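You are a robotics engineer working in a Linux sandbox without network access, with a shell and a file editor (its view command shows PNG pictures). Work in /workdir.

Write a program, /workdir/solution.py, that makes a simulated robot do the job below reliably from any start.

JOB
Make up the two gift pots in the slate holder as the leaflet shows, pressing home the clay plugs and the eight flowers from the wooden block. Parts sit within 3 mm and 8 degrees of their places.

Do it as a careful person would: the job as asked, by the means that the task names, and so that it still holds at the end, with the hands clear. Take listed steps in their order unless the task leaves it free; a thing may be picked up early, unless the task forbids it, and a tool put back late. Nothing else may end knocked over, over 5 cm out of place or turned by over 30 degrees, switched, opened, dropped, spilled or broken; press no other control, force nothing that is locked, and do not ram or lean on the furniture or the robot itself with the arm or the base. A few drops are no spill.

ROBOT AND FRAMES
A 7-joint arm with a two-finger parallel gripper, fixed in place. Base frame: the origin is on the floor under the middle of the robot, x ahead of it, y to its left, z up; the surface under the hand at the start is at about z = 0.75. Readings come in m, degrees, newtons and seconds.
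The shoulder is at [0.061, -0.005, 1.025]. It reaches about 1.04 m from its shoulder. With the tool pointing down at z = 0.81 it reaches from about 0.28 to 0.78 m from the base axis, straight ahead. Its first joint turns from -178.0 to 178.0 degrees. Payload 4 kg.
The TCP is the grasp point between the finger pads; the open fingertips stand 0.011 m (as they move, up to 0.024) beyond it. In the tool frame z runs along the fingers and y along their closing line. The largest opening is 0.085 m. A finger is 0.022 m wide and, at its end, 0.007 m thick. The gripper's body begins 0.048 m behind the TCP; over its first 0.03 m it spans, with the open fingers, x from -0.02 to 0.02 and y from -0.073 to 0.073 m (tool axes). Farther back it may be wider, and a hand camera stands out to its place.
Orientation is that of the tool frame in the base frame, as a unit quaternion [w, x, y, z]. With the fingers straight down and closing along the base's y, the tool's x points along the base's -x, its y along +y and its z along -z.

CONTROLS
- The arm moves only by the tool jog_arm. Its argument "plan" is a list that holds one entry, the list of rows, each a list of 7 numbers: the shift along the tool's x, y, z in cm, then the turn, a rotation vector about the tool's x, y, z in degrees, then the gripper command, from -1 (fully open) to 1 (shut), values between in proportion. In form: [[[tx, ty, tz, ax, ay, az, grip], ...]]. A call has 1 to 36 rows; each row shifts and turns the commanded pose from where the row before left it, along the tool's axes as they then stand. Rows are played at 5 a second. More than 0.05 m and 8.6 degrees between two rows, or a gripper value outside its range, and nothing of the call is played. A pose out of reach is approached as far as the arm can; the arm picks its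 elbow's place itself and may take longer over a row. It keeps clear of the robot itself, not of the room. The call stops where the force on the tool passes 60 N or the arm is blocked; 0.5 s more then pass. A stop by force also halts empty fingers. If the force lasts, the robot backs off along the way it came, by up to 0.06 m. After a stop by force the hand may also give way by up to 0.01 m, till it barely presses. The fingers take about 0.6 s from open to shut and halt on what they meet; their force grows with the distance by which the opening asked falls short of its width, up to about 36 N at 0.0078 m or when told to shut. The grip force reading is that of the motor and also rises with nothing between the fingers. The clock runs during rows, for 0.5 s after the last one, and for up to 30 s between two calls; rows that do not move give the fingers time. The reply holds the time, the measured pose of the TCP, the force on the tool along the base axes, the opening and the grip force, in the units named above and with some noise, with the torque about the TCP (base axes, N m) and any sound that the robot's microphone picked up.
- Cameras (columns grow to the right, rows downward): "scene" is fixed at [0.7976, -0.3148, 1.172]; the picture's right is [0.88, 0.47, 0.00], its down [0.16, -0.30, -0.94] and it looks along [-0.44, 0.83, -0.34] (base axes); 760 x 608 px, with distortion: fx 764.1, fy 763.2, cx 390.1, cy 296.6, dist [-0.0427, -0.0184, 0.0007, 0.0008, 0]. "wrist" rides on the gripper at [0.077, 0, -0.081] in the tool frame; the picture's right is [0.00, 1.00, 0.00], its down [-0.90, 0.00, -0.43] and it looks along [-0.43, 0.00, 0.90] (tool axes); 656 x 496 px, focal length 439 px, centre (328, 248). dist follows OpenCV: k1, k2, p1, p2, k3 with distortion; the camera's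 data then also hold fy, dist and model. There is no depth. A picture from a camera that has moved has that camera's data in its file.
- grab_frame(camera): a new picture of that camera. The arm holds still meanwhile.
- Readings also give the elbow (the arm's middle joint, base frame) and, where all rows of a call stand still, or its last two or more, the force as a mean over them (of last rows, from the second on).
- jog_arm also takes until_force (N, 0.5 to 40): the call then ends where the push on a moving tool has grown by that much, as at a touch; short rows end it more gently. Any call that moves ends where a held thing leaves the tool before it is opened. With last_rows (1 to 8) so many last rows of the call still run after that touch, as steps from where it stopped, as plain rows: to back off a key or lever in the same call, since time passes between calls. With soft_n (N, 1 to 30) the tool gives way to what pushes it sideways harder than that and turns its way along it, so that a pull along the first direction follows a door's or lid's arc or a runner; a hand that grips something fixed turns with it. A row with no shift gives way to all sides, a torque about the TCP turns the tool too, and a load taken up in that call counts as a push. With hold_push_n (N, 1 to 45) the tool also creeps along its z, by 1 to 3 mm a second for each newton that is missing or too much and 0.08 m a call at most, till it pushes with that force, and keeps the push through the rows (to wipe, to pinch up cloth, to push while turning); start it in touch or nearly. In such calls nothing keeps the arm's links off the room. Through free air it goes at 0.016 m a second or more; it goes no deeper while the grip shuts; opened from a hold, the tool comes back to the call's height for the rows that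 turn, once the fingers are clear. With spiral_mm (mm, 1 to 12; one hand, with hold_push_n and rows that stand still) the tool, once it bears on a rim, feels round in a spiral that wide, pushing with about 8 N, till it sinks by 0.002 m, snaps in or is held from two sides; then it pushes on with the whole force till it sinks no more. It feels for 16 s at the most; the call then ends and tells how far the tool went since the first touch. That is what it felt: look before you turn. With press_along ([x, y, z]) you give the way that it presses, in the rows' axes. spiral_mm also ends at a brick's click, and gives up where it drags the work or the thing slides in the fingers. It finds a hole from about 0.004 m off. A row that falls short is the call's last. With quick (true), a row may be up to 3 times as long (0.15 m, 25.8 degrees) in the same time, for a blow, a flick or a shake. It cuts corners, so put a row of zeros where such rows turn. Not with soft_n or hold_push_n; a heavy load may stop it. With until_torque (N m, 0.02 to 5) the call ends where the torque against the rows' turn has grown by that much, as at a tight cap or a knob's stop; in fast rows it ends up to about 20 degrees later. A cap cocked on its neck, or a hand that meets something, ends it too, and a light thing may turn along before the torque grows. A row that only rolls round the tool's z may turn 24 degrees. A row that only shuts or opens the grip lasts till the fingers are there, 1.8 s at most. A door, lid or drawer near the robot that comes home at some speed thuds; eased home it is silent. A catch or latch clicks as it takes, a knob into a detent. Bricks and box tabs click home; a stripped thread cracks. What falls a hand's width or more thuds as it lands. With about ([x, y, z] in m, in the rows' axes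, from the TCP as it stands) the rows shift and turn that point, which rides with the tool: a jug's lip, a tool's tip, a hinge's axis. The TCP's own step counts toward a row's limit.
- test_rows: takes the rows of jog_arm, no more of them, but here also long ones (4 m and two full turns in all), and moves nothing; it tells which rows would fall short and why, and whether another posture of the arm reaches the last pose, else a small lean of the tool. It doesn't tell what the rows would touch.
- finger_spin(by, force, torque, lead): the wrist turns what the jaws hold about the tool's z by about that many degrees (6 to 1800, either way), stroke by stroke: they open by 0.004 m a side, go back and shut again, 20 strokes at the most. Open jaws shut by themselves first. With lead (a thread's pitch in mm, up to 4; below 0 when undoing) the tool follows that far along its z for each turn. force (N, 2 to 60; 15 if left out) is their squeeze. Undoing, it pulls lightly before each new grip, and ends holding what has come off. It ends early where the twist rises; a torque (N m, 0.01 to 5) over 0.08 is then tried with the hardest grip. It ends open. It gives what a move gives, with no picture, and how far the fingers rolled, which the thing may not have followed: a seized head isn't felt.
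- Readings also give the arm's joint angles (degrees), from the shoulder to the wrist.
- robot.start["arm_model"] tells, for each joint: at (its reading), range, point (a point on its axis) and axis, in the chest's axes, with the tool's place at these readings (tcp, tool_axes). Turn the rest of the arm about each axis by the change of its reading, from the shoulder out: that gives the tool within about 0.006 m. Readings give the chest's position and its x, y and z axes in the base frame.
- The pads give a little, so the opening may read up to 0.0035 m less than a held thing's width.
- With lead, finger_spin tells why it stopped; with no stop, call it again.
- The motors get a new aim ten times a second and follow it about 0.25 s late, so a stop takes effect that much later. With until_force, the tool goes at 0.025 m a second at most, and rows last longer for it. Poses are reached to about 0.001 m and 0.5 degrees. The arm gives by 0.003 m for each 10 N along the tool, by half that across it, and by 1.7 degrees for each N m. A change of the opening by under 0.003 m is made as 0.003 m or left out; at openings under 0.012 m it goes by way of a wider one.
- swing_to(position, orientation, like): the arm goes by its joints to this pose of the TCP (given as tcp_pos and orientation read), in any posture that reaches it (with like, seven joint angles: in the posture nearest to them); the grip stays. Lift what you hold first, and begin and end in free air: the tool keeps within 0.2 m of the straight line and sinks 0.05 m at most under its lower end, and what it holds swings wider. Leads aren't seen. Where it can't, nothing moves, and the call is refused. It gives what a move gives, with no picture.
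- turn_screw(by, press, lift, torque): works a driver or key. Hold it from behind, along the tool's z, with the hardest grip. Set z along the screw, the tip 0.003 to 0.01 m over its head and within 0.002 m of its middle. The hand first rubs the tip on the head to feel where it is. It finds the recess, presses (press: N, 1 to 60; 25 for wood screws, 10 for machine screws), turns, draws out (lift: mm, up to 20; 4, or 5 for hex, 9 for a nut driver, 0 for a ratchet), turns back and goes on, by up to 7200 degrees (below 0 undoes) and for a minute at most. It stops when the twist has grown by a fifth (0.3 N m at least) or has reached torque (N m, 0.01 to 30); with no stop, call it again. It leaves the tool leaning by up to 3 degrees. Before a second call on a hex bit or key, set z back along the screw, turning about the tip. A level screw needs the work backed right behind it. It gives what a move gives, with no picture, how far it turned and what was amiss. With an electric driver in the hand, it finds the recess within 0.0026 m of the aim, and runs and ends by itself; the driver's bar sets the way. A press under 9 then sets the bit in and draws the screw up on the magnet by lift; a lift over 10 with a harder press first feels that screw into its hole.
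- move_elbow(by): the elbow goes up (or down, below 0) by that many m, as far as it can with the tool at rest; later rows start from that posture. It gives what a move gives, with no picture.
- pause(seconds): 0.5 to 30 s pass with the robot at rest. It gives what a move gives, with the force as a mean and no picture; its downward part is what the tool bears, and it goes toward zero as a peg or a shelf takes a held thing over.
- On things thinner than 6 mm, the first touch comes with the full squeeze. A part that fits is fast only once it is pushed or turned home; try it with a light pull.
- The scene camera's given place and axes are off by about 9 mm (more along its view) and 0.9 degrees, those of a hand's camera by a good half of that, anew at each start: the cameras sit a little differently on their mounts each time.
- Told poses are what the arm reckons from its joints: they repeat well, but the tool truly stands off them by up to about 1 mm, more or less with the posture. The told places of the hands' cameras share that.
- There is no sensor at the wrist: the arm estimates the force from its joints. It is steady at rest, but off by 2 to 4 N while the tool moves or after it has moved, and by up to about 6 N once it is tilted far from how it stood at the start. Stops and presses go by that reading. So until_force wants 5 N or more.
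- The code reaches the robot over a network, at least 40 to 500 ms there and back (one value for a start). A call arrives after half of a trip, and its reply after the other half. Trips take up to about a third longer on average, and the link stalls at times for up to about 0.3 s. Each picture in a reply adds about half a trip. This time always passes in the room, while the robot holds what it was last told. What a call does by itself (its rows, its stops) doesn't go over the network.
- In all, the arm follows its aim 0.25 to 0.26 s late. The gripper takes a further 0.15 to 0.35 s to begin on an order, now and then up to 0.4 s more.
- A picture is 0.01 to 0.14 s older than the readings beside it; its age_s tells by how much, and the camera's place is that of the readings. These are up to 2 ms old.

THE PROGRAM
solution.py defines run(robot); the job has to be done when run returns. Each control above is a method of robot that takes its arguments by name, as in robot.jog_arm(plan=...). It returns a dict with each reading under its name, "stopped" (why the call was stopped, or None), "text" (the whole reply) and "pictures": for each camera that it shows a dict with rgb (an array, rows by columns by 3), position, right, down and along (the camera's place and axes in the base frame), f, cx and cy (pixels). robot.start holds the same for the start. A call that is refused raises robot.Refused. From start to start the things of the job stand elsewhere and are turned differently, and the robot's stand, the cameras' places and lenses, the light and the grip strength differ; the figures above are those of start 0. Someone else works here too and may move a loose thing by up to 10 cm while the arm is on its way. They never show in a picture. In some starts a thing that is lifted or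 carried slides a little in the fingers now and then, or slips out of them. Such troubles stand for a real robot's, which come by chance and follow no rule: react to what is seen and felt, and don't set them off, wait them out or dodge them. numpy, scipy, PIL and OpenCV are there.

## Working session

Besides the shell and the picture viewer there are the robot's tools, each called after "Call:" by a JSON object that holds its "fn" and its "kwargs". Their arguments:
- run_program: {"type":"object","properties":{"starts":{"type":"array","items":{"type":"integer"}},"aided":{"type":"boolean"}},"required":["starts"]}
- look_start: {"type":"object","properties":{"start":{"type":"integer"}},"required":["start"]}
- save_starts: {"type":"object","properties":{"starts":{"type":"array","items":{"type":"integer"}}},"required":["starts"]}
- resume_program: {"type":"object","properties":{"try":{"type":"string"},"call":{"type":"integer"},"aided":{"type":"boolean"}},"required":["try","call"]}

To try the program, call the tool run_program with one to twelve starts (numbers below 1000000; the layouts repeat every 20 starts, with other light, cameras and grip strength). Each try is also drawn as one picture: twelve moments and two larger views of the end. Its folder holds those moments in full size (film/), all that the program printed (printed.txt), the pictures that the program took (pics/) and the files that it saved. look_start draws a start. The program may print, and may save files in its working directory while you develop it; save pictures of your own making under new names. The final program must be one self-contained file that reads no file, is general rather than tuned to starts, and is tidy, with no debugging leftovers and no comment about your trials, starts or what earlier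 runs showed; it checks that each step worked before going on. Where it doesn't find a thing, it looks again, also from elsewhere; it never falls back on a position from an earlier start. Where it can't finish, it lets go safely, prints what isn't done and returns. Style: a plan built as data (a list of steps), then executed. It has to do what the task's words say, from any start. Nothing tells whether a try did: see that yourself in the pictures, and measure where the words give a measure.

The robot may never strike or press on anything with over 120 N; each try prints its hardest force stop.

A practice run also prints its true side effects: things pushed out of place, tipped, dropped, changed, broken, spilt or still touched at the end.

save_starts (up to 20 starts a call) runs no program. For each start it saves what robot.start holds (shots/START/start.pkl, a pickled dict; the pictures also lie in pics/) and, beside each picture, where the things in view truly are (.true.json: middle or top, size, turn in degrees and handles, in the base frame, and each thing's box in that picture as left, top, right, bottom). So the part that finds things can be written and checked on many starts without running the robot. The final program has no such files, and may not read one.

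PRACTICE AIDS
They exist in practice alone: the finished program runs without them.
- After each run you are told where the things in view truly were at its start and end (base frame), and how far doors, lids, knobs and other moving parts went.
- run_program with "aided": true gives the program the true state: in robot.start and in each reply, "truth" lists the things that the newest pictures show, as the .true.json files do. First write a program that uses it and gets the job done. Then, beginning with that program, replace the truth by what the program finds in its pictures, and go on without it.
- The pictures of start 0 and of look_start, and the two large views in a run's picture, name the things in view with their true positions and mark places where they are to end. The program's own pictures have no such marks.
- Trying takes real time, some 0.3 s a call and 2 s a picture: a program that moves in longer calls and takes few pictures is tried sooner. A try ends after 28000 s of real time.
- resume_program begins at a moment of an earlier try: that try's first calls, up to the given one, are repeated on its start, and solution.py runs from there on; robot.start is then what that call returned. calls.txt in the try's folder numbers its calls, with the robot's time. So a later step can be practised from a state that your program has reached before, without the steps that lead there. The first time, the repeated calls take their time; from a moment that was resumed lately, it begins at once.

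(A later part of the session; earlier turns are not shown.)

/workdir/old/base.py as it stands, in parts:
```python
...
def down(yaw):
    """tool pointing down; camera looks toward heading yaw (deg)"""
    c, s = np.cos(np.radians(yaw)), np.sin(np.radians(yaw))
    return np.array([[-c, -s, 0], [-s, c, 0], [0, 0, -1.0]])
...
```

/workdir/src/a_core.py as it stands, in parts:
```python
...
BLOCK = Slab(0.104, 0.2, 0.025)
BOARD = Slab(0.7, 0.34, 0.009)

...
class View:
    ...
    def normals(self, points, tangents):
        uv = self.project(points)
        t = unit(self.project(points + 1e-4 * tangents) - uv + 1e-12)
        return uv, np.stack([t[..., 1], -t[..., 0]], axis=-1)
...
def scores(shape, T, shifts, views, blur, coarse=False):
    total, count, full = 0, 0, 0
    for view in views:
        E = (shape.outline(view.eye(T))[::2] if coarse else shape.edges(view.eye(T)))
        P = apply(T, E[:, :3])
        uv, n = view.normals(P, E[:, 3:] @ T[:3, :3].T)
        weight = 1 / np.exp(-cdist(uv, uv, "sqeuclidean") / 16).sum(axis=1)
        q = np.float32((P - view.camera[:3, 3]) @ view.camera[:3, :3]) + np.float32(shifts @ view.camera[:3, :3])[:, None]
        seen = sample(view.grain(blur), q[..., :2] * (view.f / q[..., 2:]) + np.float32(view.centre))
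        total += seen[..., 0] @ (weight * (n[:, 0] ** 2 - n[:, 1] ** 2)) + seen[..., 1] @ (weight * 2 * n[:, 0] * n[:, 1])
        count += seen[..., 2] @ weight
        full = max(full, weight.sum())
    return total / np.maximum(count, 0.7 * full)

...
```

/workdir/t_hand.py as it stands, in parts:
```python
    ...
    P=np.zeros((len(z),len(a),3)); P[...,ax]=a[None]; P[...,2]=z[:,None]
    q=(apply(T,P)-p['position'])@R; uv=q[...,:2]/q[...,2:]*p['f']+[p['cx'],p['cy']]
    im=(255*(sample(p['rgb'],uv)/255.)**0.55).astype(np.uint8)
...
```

```bash
cd /workdir; mkdir -p old/src1; mv src/* old/src1/
cat > src/a_geometry.py <<'E'
"""Make up the two gift pots: pots into the holder, plugs into the pots, flowers into the plugs.

Everything is found with the wrist camera, by fitting the edges of simple models to its pictures.
A pose is a 4 x 4 matrix in the base frame; a part's frame has its origin under its foot, z up its axis.
"""
from dataclasses import dataclass

import cv2
import numpy as np
from scipy.spatial.distance import cdist
from scipy.spatial.transform import Rotation


class Setback(Exception):
    """A step did not go as it should; it may be tried again."""


# ---------------------------------------------------------------- geometry

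UP = np.array([0.0, 0.0, 1.0])
inverse = np.linalg.inv
norm = np.linalg.norm


def pose(position=(0, 0, 0), rotation=np.eye(3)):
    T = np.eye(4)
    T[:3, :3], T[:3, 3] = rotation, position
    return T


def turn(axis, degrees):
    """Rotation about a vector, or about the axis 'x', 'y' or 'z'."""
    axis = np.eye(3)["xyz".index(axis)] if isinstance(axis, str) else unit(axis)
    return Rotation.from_rotvec(axis * degrees, degrees=True).as_matrix()


def turned(T, pivot, rotation):
    return pose(pivot, rotation) @ pose(-pivot) @ T


def raised(T, height):
    return pose(height * UP) @ T


def at_height(T, z):
    return raised(T, z - T[2, 3])


def apply(T, points):
    return np.asarray(points) @ T[:3, :3].T + T[:3, 3]


def unit(v):
    return v / (norm(v, axis=-1, keepdims=True) + 1e-12)


def wrap(degrees, period=360):
    return (degrees + period / 2) % period - period / 2


def bearing(v):
    return np.degrees(np.arctan2(v[1], v[0]))


def angle(a, b):
    return np.degrees(np.arccos(np.clip(unit(a) @ unit(b), -1, 1)))


def yaw_of(T):
    return bearing(T[:3, 0])


def tilt_of(T):
    return angle(T[:3, 2], UP)


def aligning(a, b):
    """The least rotation that brings direction a to direction b."""
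    return turn(np.cross(a, b), angle(a, b))


def grid(*axes):
    return np.stack(np.meshgrid(*axes, indexing="ij"), axis=-1).reshape(-1, len(axes)).astype(float)


def span(half, step):
    n = int(round(half / step))
    return np.arange(-n, n + 1) * step


def disc(radius, step):
    points = grid(span(radius, step), span(radius, step), [0])
    return points[norm(points, axis=1) <= 1.01 * radius]


# ---------------------------------------------------------------- shapes
# edges(eye) lists the edge points in sight from eye, each as a position and a tangent.

def circle(centre, radius, n):
    a = np.linspace(0, 2 * np.pi, n, endpoint=False)
    ring = np.c_[np.cos(a), np.sin(a), 0 * a]
    return np.c_[np.add(centre, radius * ring), np.cross(UP, ring)]


def line(a, b, n):
    a, b = np.array(a, float), np.array(b, float)
    return np.c_[a + np.outer((np.arange(n) + 0.5) / n, b - a), np.tile(unit(b - a), (n, 1))]


class Lathe:
    """A round body given by its profile (radius, height), with marks on its top."""

    def __init__(self, profile, rings, sides, marks=()):
        self.profile, self.rings, self.sides, self.marks = np.array(profile), rings, sides, list(marks)
        self.radius, self.height = self.profile.max(axis=0)
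        self.body = np.vstack([circle([0, 0, z], r, 16)[:, :3] for r, z in self.profile])
        solid = np.zeros((700, 400), np.uint8)
        cv2.fillPoly(solid, [np.round(self.profile * 1e4 + [0, 50]).astype(np.int32)], 1)
        self.solid = cv2.erode(solid, np.ones((7, 7))) > 0

    def outline(self, eye):
        parts = [circle([0, 0, self.profile[i, 1]], self.profile[i, 0], n) for i, n in self.rings]
        for i, n in self.sides:
            (r0, z0), (r1, z1) = self.profile[i:i + 2]
            grazing = (r0 + (r1 - r0) / (z1 - z0) * (eye[2] - z0)) / (norm(eye[:2]) + 1e-9)
            for side in (1, -1) if abs(grazing) < 1 else ():
                a = np.arctan2(eye[1], eye[0]) + side * np.arccos(grazing)
                c, s = np.cos(a), np.sin(a)
                parts.append(line([r0 * c, r0 * s, z0], [r1 * c, r1 * s, z1], n))
        E = np.vstack(parts)
        rays = E[:, None, :3] + unit(eye - E[:, :3])[:, None] * np.arange(0.001, 0.07, 0.002)[:, None]
        r = np.clip(np.hypot(rays[..., 0], rays[..., 1]) * 1e4, 0, 399).astype(int)
        z = np.clip(rays[..., 2] * 1e4 + 50, 0, 699).astype(int)
        return E[~self.solid[z, r].any(axis=1)]

    def edges(self, eye):
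        return np.vstack([self.outline(eye)] + (self.marks if eye[2] > self.height + 0.02 else []))

    def resting(self, tilt):
        """Its pose when it rests at this tilt with its middle over the origin."""
        R = turn("y", tilt)
        return pose([-R[0, 2] * self.height / 2, 0, -(self.profile @ [-abs(R[2, 0]), R[2, 2]]).min()], R)


class Slab:
    """A box, with marks on or over its top."""

    def __init__(self, length, width, height, marks=()):
        self.size, self.height, self.marks = np.array([length, width, height]), height, list(marks)
        self.body = grid(np.linspace(-0.5, 0.5, 18), np.linspace(-0.5, 0.5, 12), [1]) * self.size

    def edges(self, eye):
        x, y, h = self.size * [0.5, 0.5, 1]
        corners = np.array([[-x, -y, h], [x, -y, h], [x, y, h], [-x, y, h]])
        parts = list(self.marks)
        for a, b in zip(corners, np.roll(corners, -1, axis=0)):
            n = int(30 * norm(b - a) / (x + y))
            parts.append(line(a, b, n))
            if np.cross(b - a, UP) @ (eye - a) > 0:
                parts.append(line(a - h * UP, b - h * UP, n // 2))
        return np.vstack(parts)

    outline = edges


class Sprig:
    """A thin stem with a round head; head is the height of the head's middle."""

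    def __init__(self, height, head, radius):
        self.height, self.head, self.radius = height, head, radius
        ball = unit(grid(*[(-1, 0, 1)] * 3)) * [radius, radius, height - head]
        self.body = np.vstack([ball + head * UP, line([0, 0, 0], head * UP, 8)[:, :3]])

    def edges(self, eye):
        side, neck = unit(np.cross(UP, eye)), 2 * self.head - self.height
        stem = [line(s * side + 0.002 * UP, s * side + (neck - 0.002) * UP, 24) for s in (0.00125, -0.00125)]
        across = np.array([side, unit(np.cross(eye - self.head * UP, side)), [0, 0, 0]])
        across *= [self.radius, self.radius, self.height - self.head]
        ring = circle([0, 0, 0], 1, 20)
        return np.vstack(stem + [np.c_[ring[:, :3] @ across + self.head * UP, unit(ring[:, 3:] @ across)]])

    outline = edges


class Pads:
    """The finger pads of the open gripper, in the tool frame."""

    def edges(self, eye):
        x, w, tip, root = 0.011, 0.04255, 0.0114, -0.0262
        parts = []
        for s in (1, -1):
            parts += [line([x, s * (w + t), tip - 0.004], [x, s * (w + t), root + 0.001], 24) for t in (0.00133, 0.0064)]
            parts += [line([x, s * (w + 0.0023), root], [x, s * (w + 0.0054), root], 8),
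                      line([x - 0.003, s * w, tip], [0.004 - x, s * w, tip], 16),
                      line([-x, s * w, tip - 0.005], [-x, s * w, root + 0.002], 24)]
        return np.vstack(parts)


def middle(shape, T):
    return apply(T, [0, 0, shape.height / 2])


# ---------------------------------------------------------------- the parts

TABLE_TOP, BOARD_TOP = 0.75, 0.759
SOCKETS = {"left": np.array([-0.052, 0, 0.01]), "right": np.array([0.052, 0, 0.01])}  # their floors, in the holder
HOLES = {name: turn("z", a) @ [r, 0, 0.0567] for name, r, a in (
    ("front", 0.015, -90), ("back right", 0.015, 30), ("back left", 0.015, 150), ("middle", 0, 0))}  # in a plug
RACK = grid((-0.03, 0.03), (-0.075, -0.025, 0.025, 0.075), [0.005])  # where the stems end in the block
PLUG_SEAT = 0.0055  # from a pot's foot to the foot of its plug
PLANTED_DEPTH = 0.0145

BOARD = Slab(0.7, 0.34, 0.009)
POT = Lathe([(0, 0), (0.0182, 0), (0.0275, 0.0395), (0.031, 0.0395), (0.0317, 0.0537), (0.0291, 0.0537),
             (0.0255, 0.0395), (0.0165, 0.003), (0, 0.003)],
            rings=[(1, 30), (3, 40), (4, 48), (5, 48)], sides=[(1, 8), (3, 3)])
PLUG = Lathe([(0, 0), (0.015, 0), (0.0244, 0.033), (0.0244, 0.0567), (0, 0.0567)],
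             rings=[(1, 24), (3, 60)], sides=[(1, 7), (2, 5)],
             marks=[circle(hole, r, 12) for hole in HOLES.values() for r in (0.0032, 0.0019)])


def holder_shape(filled=()):
    """The holder: an empty socket shows its edge, a filled one the rim of its pot."""
    return Slab(0.21, 0.084, 0.03, [circle(floor + POT.height * UP, POT.radius, 36) if side in filled else
                                    circle(floor + 0.0188 * UP, 0.024, 36) for side, floor in SOCKETS.items()])


@dataclass(eq=False)
class Part:
    name: str
    shape: object
    colour: tuple  # against the grey board, as logarithms: brightness, red to green, blue to green; leeway of brightness
    width: float = 0  # the opening of the jaws that hold it
    waist: float = 0  # the height at which it is held
    lies_at: float = 0  # its tilt when it lies on its side


HOLDER = Part("slate holder", holder_shape(), (-0.55, -0.08, 0.08, 0.5))
BLOCK = Part("flower block", Slab(0.104, 0.2, 0.025), (-0.33, 0.27, -0.4, 0.9))
WHITE_POT = Part("white pot", POT, (-0.1, -0.01, -0.04, 1.3), 0.063, 0.0466, 72)
BLUE_POT = Part("blue pot", POT, (-1.3, -0.69, 0.61, 1.6), 0.063, 0.0466, 72)
GREEN_PLUG = Part("green plug", PLUG, (-0.87, -0.39, -0.63, 1.2), 0.049, 0.05, 74)
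BROWN_PLUG = Part("brown plug", PLUG, (-0.8, 0.32, -0.38, 0.9), 0.049, 0.05, 74)
BUNNY_TAIL = Part("bunny tail", Sprig(0.073, 0.0615, 0.007), (-0.68, 0.57, -0.06, 1.2), 0.0133, 0.0615, 85)
STATICE = Part("statice sprig", Sprig(0.068, 0.06, 0.008), (-0.63, 0.35, 0.69, 1.2), 0.015, 0.06, 84)
STRAW_FLOWER = Part("straw flower", Sprig(0.101, 0.09, 0.011), (-0.29, 0.2, -1.03, 1.2), 0.021, 0.09, 84)
COTTON_BOLL = Part("cotton boll", Sprig(0.102, 0.091, 0.011), (0.3, 0.0, -0.06, 0.7), 0.021, 0.091, 84)
FLOWERS = (BUNNY_TAIL, STATICE, STRAW_FLOWER, COTTON_BOLL)
STEM_COLOUR = (-0.8, -0.07, -0.59, 1.8)
E
cat > src/b_vision.py <<'E'


# ---------------------------------------------------------------- pictures

TOLD_MOUNT = pose([0.0767, 0, -0.0813], turn("y", -25.59) @ turn("z", 90))  # the wrist camera in the tool frame
STANDING = (0.004, 0.004, 0.002, 0.003, 0.003, 0.1)  # how far a fit may move a pose: x, y, z, and turns about them
LOOSE = (0.004, 0.004, 0.003, 0.08, 0.08, 0.2)


def sample(image, uv):
    flat = np.asarray(uv, np.float32).reshape(-1, 2)
    padded = np.zeros((len(flat) // 1024 * 1024 + 1024, 2), np.float32)
    padded[:len(flat)] = np.clip(flat, -9, 9999)
    values = cv2.remap(image, padded.reshape(-1, 1024, 2), None, cv2.INTER_LINEAR)
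    return values.reshape(len(padded), -1)[:len(flat)].reshape(np.shape(uv)[:-1] + image.shape[2:])


class View:
    """A picture of the wrist camera, with the place it was taken from."""

    def __init__(self, picture, mount):
        told = pose(picture["position"], np.column_stack([picture[k] for k in ("right", "down", "along")]))
        self.tool = told @ inverse(TOLD_MOUNT)
        self.camera = self.tool @ mount
        self.f, self.centre = picture["f"], np.array([picture["cx"], picture["cy"]]) - 0.5
        self.rgb = np.float32(picture["rgb"])
        self.smooth = cv2.GaussianBlur(self.rgb, (0, 0), 1.0)
        self.tone = cv2.GaussianBlur(np.sqrt(self.rgb), (0, 0), 0.7)
        self.clear = np.pad(np.ones(np.array(self.rgb.shape[:2]) - 8, np.uint8), 4)
        self.grains = {}

    def hide(self, points):
        """Take no more notice of the pixels that these points enclose."""
        cv2.fillConvexPoly(self.clear, cv2.convexHull(self.project(points).astype(np.int32)), 0)
        self.grains = {}

    def project(self, points):
        q = (points - self.camera[:3, 3]) @ self.camera[:3, :3]
        return q[..., :2] / np.maximum(q[..., 2:], 1e-3) * self.f + self.centre

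    def ray(self, uv):
        return self.camera[:3, :3] @ unit(np.r_[uv - self.centre, self.f])

    def shows(self, uv):
        return sample(self.clear, uv) > 0

    def eye(self, T):
        return apply(inverse(T), self.camera[:3, 3])

    def trace(self, edges, T):
        """Edge points of a shape at pose T: their places, their pixels and their normals in the picture."""
        P = apply(T, edges[:, :3])
        uv = self.project(P)
        t = unit(self.project(P + 1e-4 * edges[:, 3:] @ T[:3, :3].T) - uv)
        return P, uv, np.c_[t[:, 1], -t[:, 0]]

    def grain(self, blur):
        """For each pixel the direction of its edge (as a doubled angle), and whether the pixel counts."""
        if blur not in self.grains:
            gx, gy = (cv2.Sobel(self.tone, -1, *d, scale=1 / 8) for d in ((1, 0), (0, 1)))
            xx, yy, xy = (gx * gx).sum(axis=2), (gy * gy).sum(axis=2), (gx * gy).sum(axis=2)
            field = cv2.GaussianBlur(np.dstack([xx - yy, 2 * xy]) / (xx + yy + 0.03)[..., None], (0, 0), blur)
            self.grains[blur] = np.dstack([field * self.clear[..., None], self.clear])
        return self.grains[blur]

    def roughness(self):
        light = cv2.GaussianBlur(self.tone.sum(axis=2), (0, 0), 1.2)
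        slope = np.hypot(cv2.Sobel(light, -1, 1, 0), cv2.Sobel(light, -1, 0, 1)) / (light + 1)
        return cv2.GaussianBlur(np.minimum(slope, 0.1), (0, 0), 4)

    def nearest_edges(self, uv, normals, reach):
        """How many pixels along each normal the next edge lies, and whether there is one."""
        s = np.arange(-reach - 1, reach + 1.01, 0.5)
        cuts = uv[:, None] + s[:, None] * normals[:, None]
        along = normals[:, None, ::-1] * [-1, 1]
        tones = sum(sample(self.tone, cuts + k * along) for k in (-1.5, 0, 1.5)) / 3
        g = norm(tones[:, 2:] - tones[:, :-2], axis=2)
        a, b, c, s = g[:, :-2], g[:, 1:-1], g[:, 2:], s[2:-2]
        merit = np.where((b >= a) & (b >= c) & (b > 0.12), np.minimum(b, 1) * np.exp(-(s / reach) ** 2), 0)
        best = np.arange(len(uv)), merit.argmax(axis=1)
        offset = s[best[1]] + 0.25 * (a - c)[best] / np.minimum((a - 2 * b + c)[best], -1e-6)
        return offset, (merit[best] > 0) & self.shows(uv)


def scores(shape, T, shifts, views, blur, coarse=False):
    """How well the pictures' edges follow the shape's (1 at best), for each shift of pose T."""
    total, count, whole = 0, 0, 0
    for view in views:
        P, uv, n = view.trace(shape.outline(view.eye(T))[::2] if coarse else shape.edges(view.eye(T)), T)
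        weight = 1 / np.exp(-cdist(uv, uv, "sqeuclidean") / 16).sum(axis=1)
        axes = view.camera[:3, :3]
        q = np.float32((P - view.camera[:3, 3]) @ axes) + np.float32(shifts @ axes)[:, None]
        seen = sample(view.grain(blur), q[..., :2] * (view.f / q[..., 2:]) + np.float32(view.centre))
        total += seen[..., 0] @ (weight * (n[:, 0] ** 2 - n[:, 1] ** 2)) + seen[..., 1] @ (weight * 2 * n[:, 0] * n[:, 1])
        count += seen[..., 2] @ weight
        whole = max(whole, weight.sum())
    return total / np.maximum(count, 0.6 * whole)


def best_near(shape, T, shifts, spins, views, blur, axis=UP, coarse=False):
    """The best scoring pose among the shifts of T and its spins about the shape's middle."""
    tries = [turned(T, middle(shape, T), turn(axis, spin)) for spin in spins]
    s = np.array([scores(shape, S, shifts, views, blur, coarse) for S in tries])
    i, j = np.unravel_index(s.argmax(), s.shape)
    return pose(shifts[j]) @ tries[i], s.max()


def fit(shape, T, views, slack, reaches=(5, 4, 3, 2, 2)):
    """Draw the shape's edges onto those of the pictures. Gives the pose and its score."""
    slack, moved = np.array(slack), np.zeros(6)
    for reach in reaches:
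        J, r = [], []
        for view in views:
            P, uv, n = view.trace(shape.edges(view.eye(T)), T)
            offset, found = view.nearest_edges(uv, n, reach)
            slope = np.stack([((view.project(P + 1e-4 * e) - uv) * n).sum(axis=1) * 1e4 for e in np.eye(3)], axis=1)
            J.append(np.c_[slope, np.cross(P - T[:3, 3], slope)][found] * slack)
            r.append(offset[found])
        J, r, step = np.vstack(J), np.concatenate(r), np.zeros(6)
        for _ in range(8):
            w = 1 / (1 + ((r - J @ step) / max(0.5, reach / 4)) ** 2)
            step = np.linalg.solve(J.T * w @ J + 4 * np.eye(6), J.T @ (w * r) - 4 * moved)
        moved += step
        shift, spin = np.split(step * slack, 2)
        T = pose(T[:3, 3] + shift, Rotation.from_rotvec(spin).as_matrix() @ T[:3, :3])
    return T, scores(shape, T, np.zeros((1, 3)), views, 0.5)[0]


def true_mount(picture):
    """Where the camera really sits on the hand, from how it sees the open fingers; and the fit's score."""
    view, T = View(picture, TOLD_MOUNT), np.eye(4)
    view.camera = TOLD_MOUNT
    for half, step, blur in ((0.02, 0.001, 3), (0.001, 0.00025, 1)):
        T, _ = best_near(PADS, T, grid(*[span(half, step)] * 3), [0], [view], blur)
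    T, score = fit(PADS, T, [view], [0.01] * 6, (5, 4, 3, 2, 2, 1.5))
    return inverse(T) @ TOLD_MOUNT, score


def lettering(view, holder):
    """How brightly a line of text stands out on the side of the holder that faces its -y."""
    face = apply(holder, grid(span(0.018, 0.001), [-0.042], np.arange(1, 30) / 1000)).reshape(-1, 29, 3)
    light = np.log(sample(view.rgb, view.project(face)).mean(axis=2) + 4)
    return np.median(light[:, 10:20].max(axis=1) - np.maximum(light[:, :10].min(axis=1), light[:, 20:].min(axis=1)))
E
python3 - <<'E'
s=open('/workdir/src/a_geometry.py').read()
s=s.replace('''in the tool frame."""

    def edges''','''in the tool frame."""

    height = 0

    def edges''').replace("BOARD = Slab(0.7","PADS = Pads()\nBOARD = Slab(0.7")
open('/workdir/src/a_geometry.py','w').write(s)
E
cat > src/c_arm.py <<'E'


# ---------------------------------------------------------------- the arm

SHOULDER = np.array([0.06, 0.0, 1.025])
UPPER_ARM, FOREARM, HAND_LENGTH = 0.4208, 0.3143, 0.3095
OPEN = 0.085
HAND_BOXES = [grid(*sides) for sides in (
    [(-0.02, 0.02), (-0.073, 0.073), (-0.1, -0.048)], [(-0.058, 0.04), (-0.04, 0.04), (-0.3, -0.08)],
    [(0.04, 0.1), (-0.025, 0.025), (-0.13, -0.077)], [(0.03, 0.082), (-0.048, 0.048), (-0.17, -0.133)])]


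def fingertip(width):
    """How far the fingers reach beyond the TCP at this opening."""
    return np.sqrt(0.057 ** 2 - (width / 2 - 0.0062) ** 2) - 0.0325


def finger_boxes(width):
    w, tip = width / 2, fingertip(width)
    links = [(0.0115, (w, w + 0.008), (tip - 0.039, tip)), (0.009, (w, w + 0.015), (tip - 0.04, tip - 0.017)),
             (0.016, (w + 0.002, w + 0.022), (-0.055, tip - 0.038)), (0.014, (w, w + 0.036), (-0.06, tip - 0.046))]
    return [grid((-x, x), np.multiply(y, side), z) for x, y, z in links for side in (1, -1)]


def hand_down(heading, tilt=0):
    """Fingers down, the camera looking toward heading; with a tilt it looks more steeply down."""
    return turn("z", heading) @ np.diag([-1.0, 1.0, -1.0]) @ turn("y", tilt)


def holding(point, rotation, width, depth):
    """The tool pose that has this point between the pads, that deep behind the fingertips."""
    return pose(point - rotation[:, 2] * (fingertip(width) - depth), rotation)


def backed(T, distance):
    return T @ pose([0, 0, -distance])


def azimuth(T):
    return bearing(T[:3, 3] - SHOULDER)


def roll_of(T):
    """About the angle of the last joint at this tool pose."""
    return wrap(bearing(T[:3, 1]) + 90 - azimuth(T))


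def within_reach(T):
    wrist = apply(T, [0, 0, -HAND_LENGTH]) - SHOULDER
    d = norm(wrist)
    if not (0.28 < d < 0.722 and norm(wrist[:2]) > 0.15 and abs(roll_of(T)) < 145):
        return False
    bend = np.degrees(np.arccos((d ** 2 + FOREARM ** 2 - UPPER_ARM ** 2) / (2 * d * FOREARM)))
    return angle(turn(np.cross(UP, wrist), bend) @ wrist, T[:3, 2]) < 110


def clearance(T, width, obstacles):
    """The least distance between the hand at pose T and the obstacle points."""
    q = apply(inverse(T), obstacles[norm(obstacles[:, :2] - T[:2, 3], axis=1) < 0.25])
    boxes = finger_boxes(width) + HAND_BOXES
    gaps = [norm(q - np.clip(q, box.min(axis=0), box.max(axis=0)), axis=1).min(initial=1) for box in boxes]
    return min(*gaps, apply(T, np.vstack(boxes[2:]))[:, 2].min() - BOARD_TOP)


class Arm:
    """Moves the tool between poses, works the fingers and takes pictures."""

    def __init__(self, robot):
        self.robot, self.grip, self.mount = robot, -1.0, TOLD_MOUNT
        self.read(robot.start)

    def read(self, reply):
        w, x, y, z = reply["orientation"]
        self.at = pose(reply["tcp_pos"], Rotation.from_quat([x, y, z, w]).as_matrix())
        self.reply, self.width = reply, reply["gripper_width"]
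        self.push = reply.get("mean force", reply["wrist_force"])[2]
        self.snapped = "snap" in reply["text"] or "click" in reply["text"]
        debug_reply(self)  #DBG

    def rows(self, start, goal, step):
        """Rows along the straight line, turning the way that the last joint allows."""
        shift = goal[:3, 3] - start[:3, 3]
        swing = roll_of(goal) - roll_of(start) + wrap(azimuth(goal) - azimuth(start))
        lean = Rotation.from_matrix((turn("z", swing) @ start[:3, :3]).T @ goal[:3, :3]).as_rotvec(degrees=True)
        n = int(np.ceil(max(1, norm(shift) / step - 1e-6, (abs(swing) + norm(lean)) / 8)))
        path = [pose(start[:3, 3] + s * shift, turn("z", s * swing) @ start[:3, :3] @ turn(lean, s * norm(lean)))
                for s in np.linspace(0, 1, n + 1)]
        steps = [inverse(a) @ b for a, b in zip(path, path[1:])]
        return [np.r_[S[:3, 3] * 100, Rotation.from_matrix(S[:3, :3]).as_rotvec(degrees=True), self.grip].tolist()
                for S in steps]

    def move(self, *goals, step=0.035, **options):
        """Go through the goals. False if the arm was stopped on the way."""
        rows = [row for a, b in zip((self.at,) + goals, goals) for row in self.rows(a, b, step)]
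        for i in range(0, len(rows), 36):
            self.read(self.robot.jog_arm(plan=[rows[i:i + 36]], **options))
            if self.reply["stopped"]:
                return False
        return True

    def feel_toward(self, goal, force):
        """Go gently toward the goal, stopping at a touch. Gives the distance that is left."""
        self.move(goal, step=0.004, until_force=force)
        return norm(self.at[:3, 3] - goal[:3, 3])

    def open_to(self, width):
        self.grip = float(np.clip(1 - 2 * width / OPEN, -1, 1))
        self.move(self.at)

    def wait(self):
        self.move(self.at, self.at, self.at)

    def picture(self):
        reply = self.robot.grab_frame(camera="wrist")
        debug_picture(self, reply)  #DBG
        return reply["pictures"]["wrist"]

    def look(self):
        view = View(self.picture(), self.mount)
        for box in finger_boxes(self.width):
            view.hide(apply(view.tool, box))
        return view

    def calibrate(self):
        """Find the camera's true mount, turning the hand till the fingers stand out well."""
        picture = self.robot.start["pictures"]["wrist"]
        for _ in range(5):
            self.mount, score = true_mount(picture)
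            debug("mount", score, self.mount[:3, 3] - TOLD_MOUNT[:3, 3])  #DBG
            if score > 0.6:
                return
            self.move(turned(self.at, self.at[:3, 3], turn("z", -np.sign(roll_of(self.at)) * 40)))
            picture = self.picture()
        raise Setback("the camera does not show the fingers")

    def raise_elbow(self, goal):
        """If the elbow stands out sideways, swing to the goal with the elbow up."""
        if abs(self.reply["joint angles"][2]) > 45:
            x, y, z, w = Rotation.from_matrix(goal[:3, :3]).as_quat().tolist()
            like = [float(azimuth(goal)), 15, 0, 60, 0, 90, 0]
            try:
                self.read(self.robot.swing_to(position=goal[:3, 3].tolist(), orientation=[w, x, y, z], like=like))
            except self.robot.Refused:
                self.read(self.robot.move_elbow(by=0.2))
E
```

```text
(no output)
```

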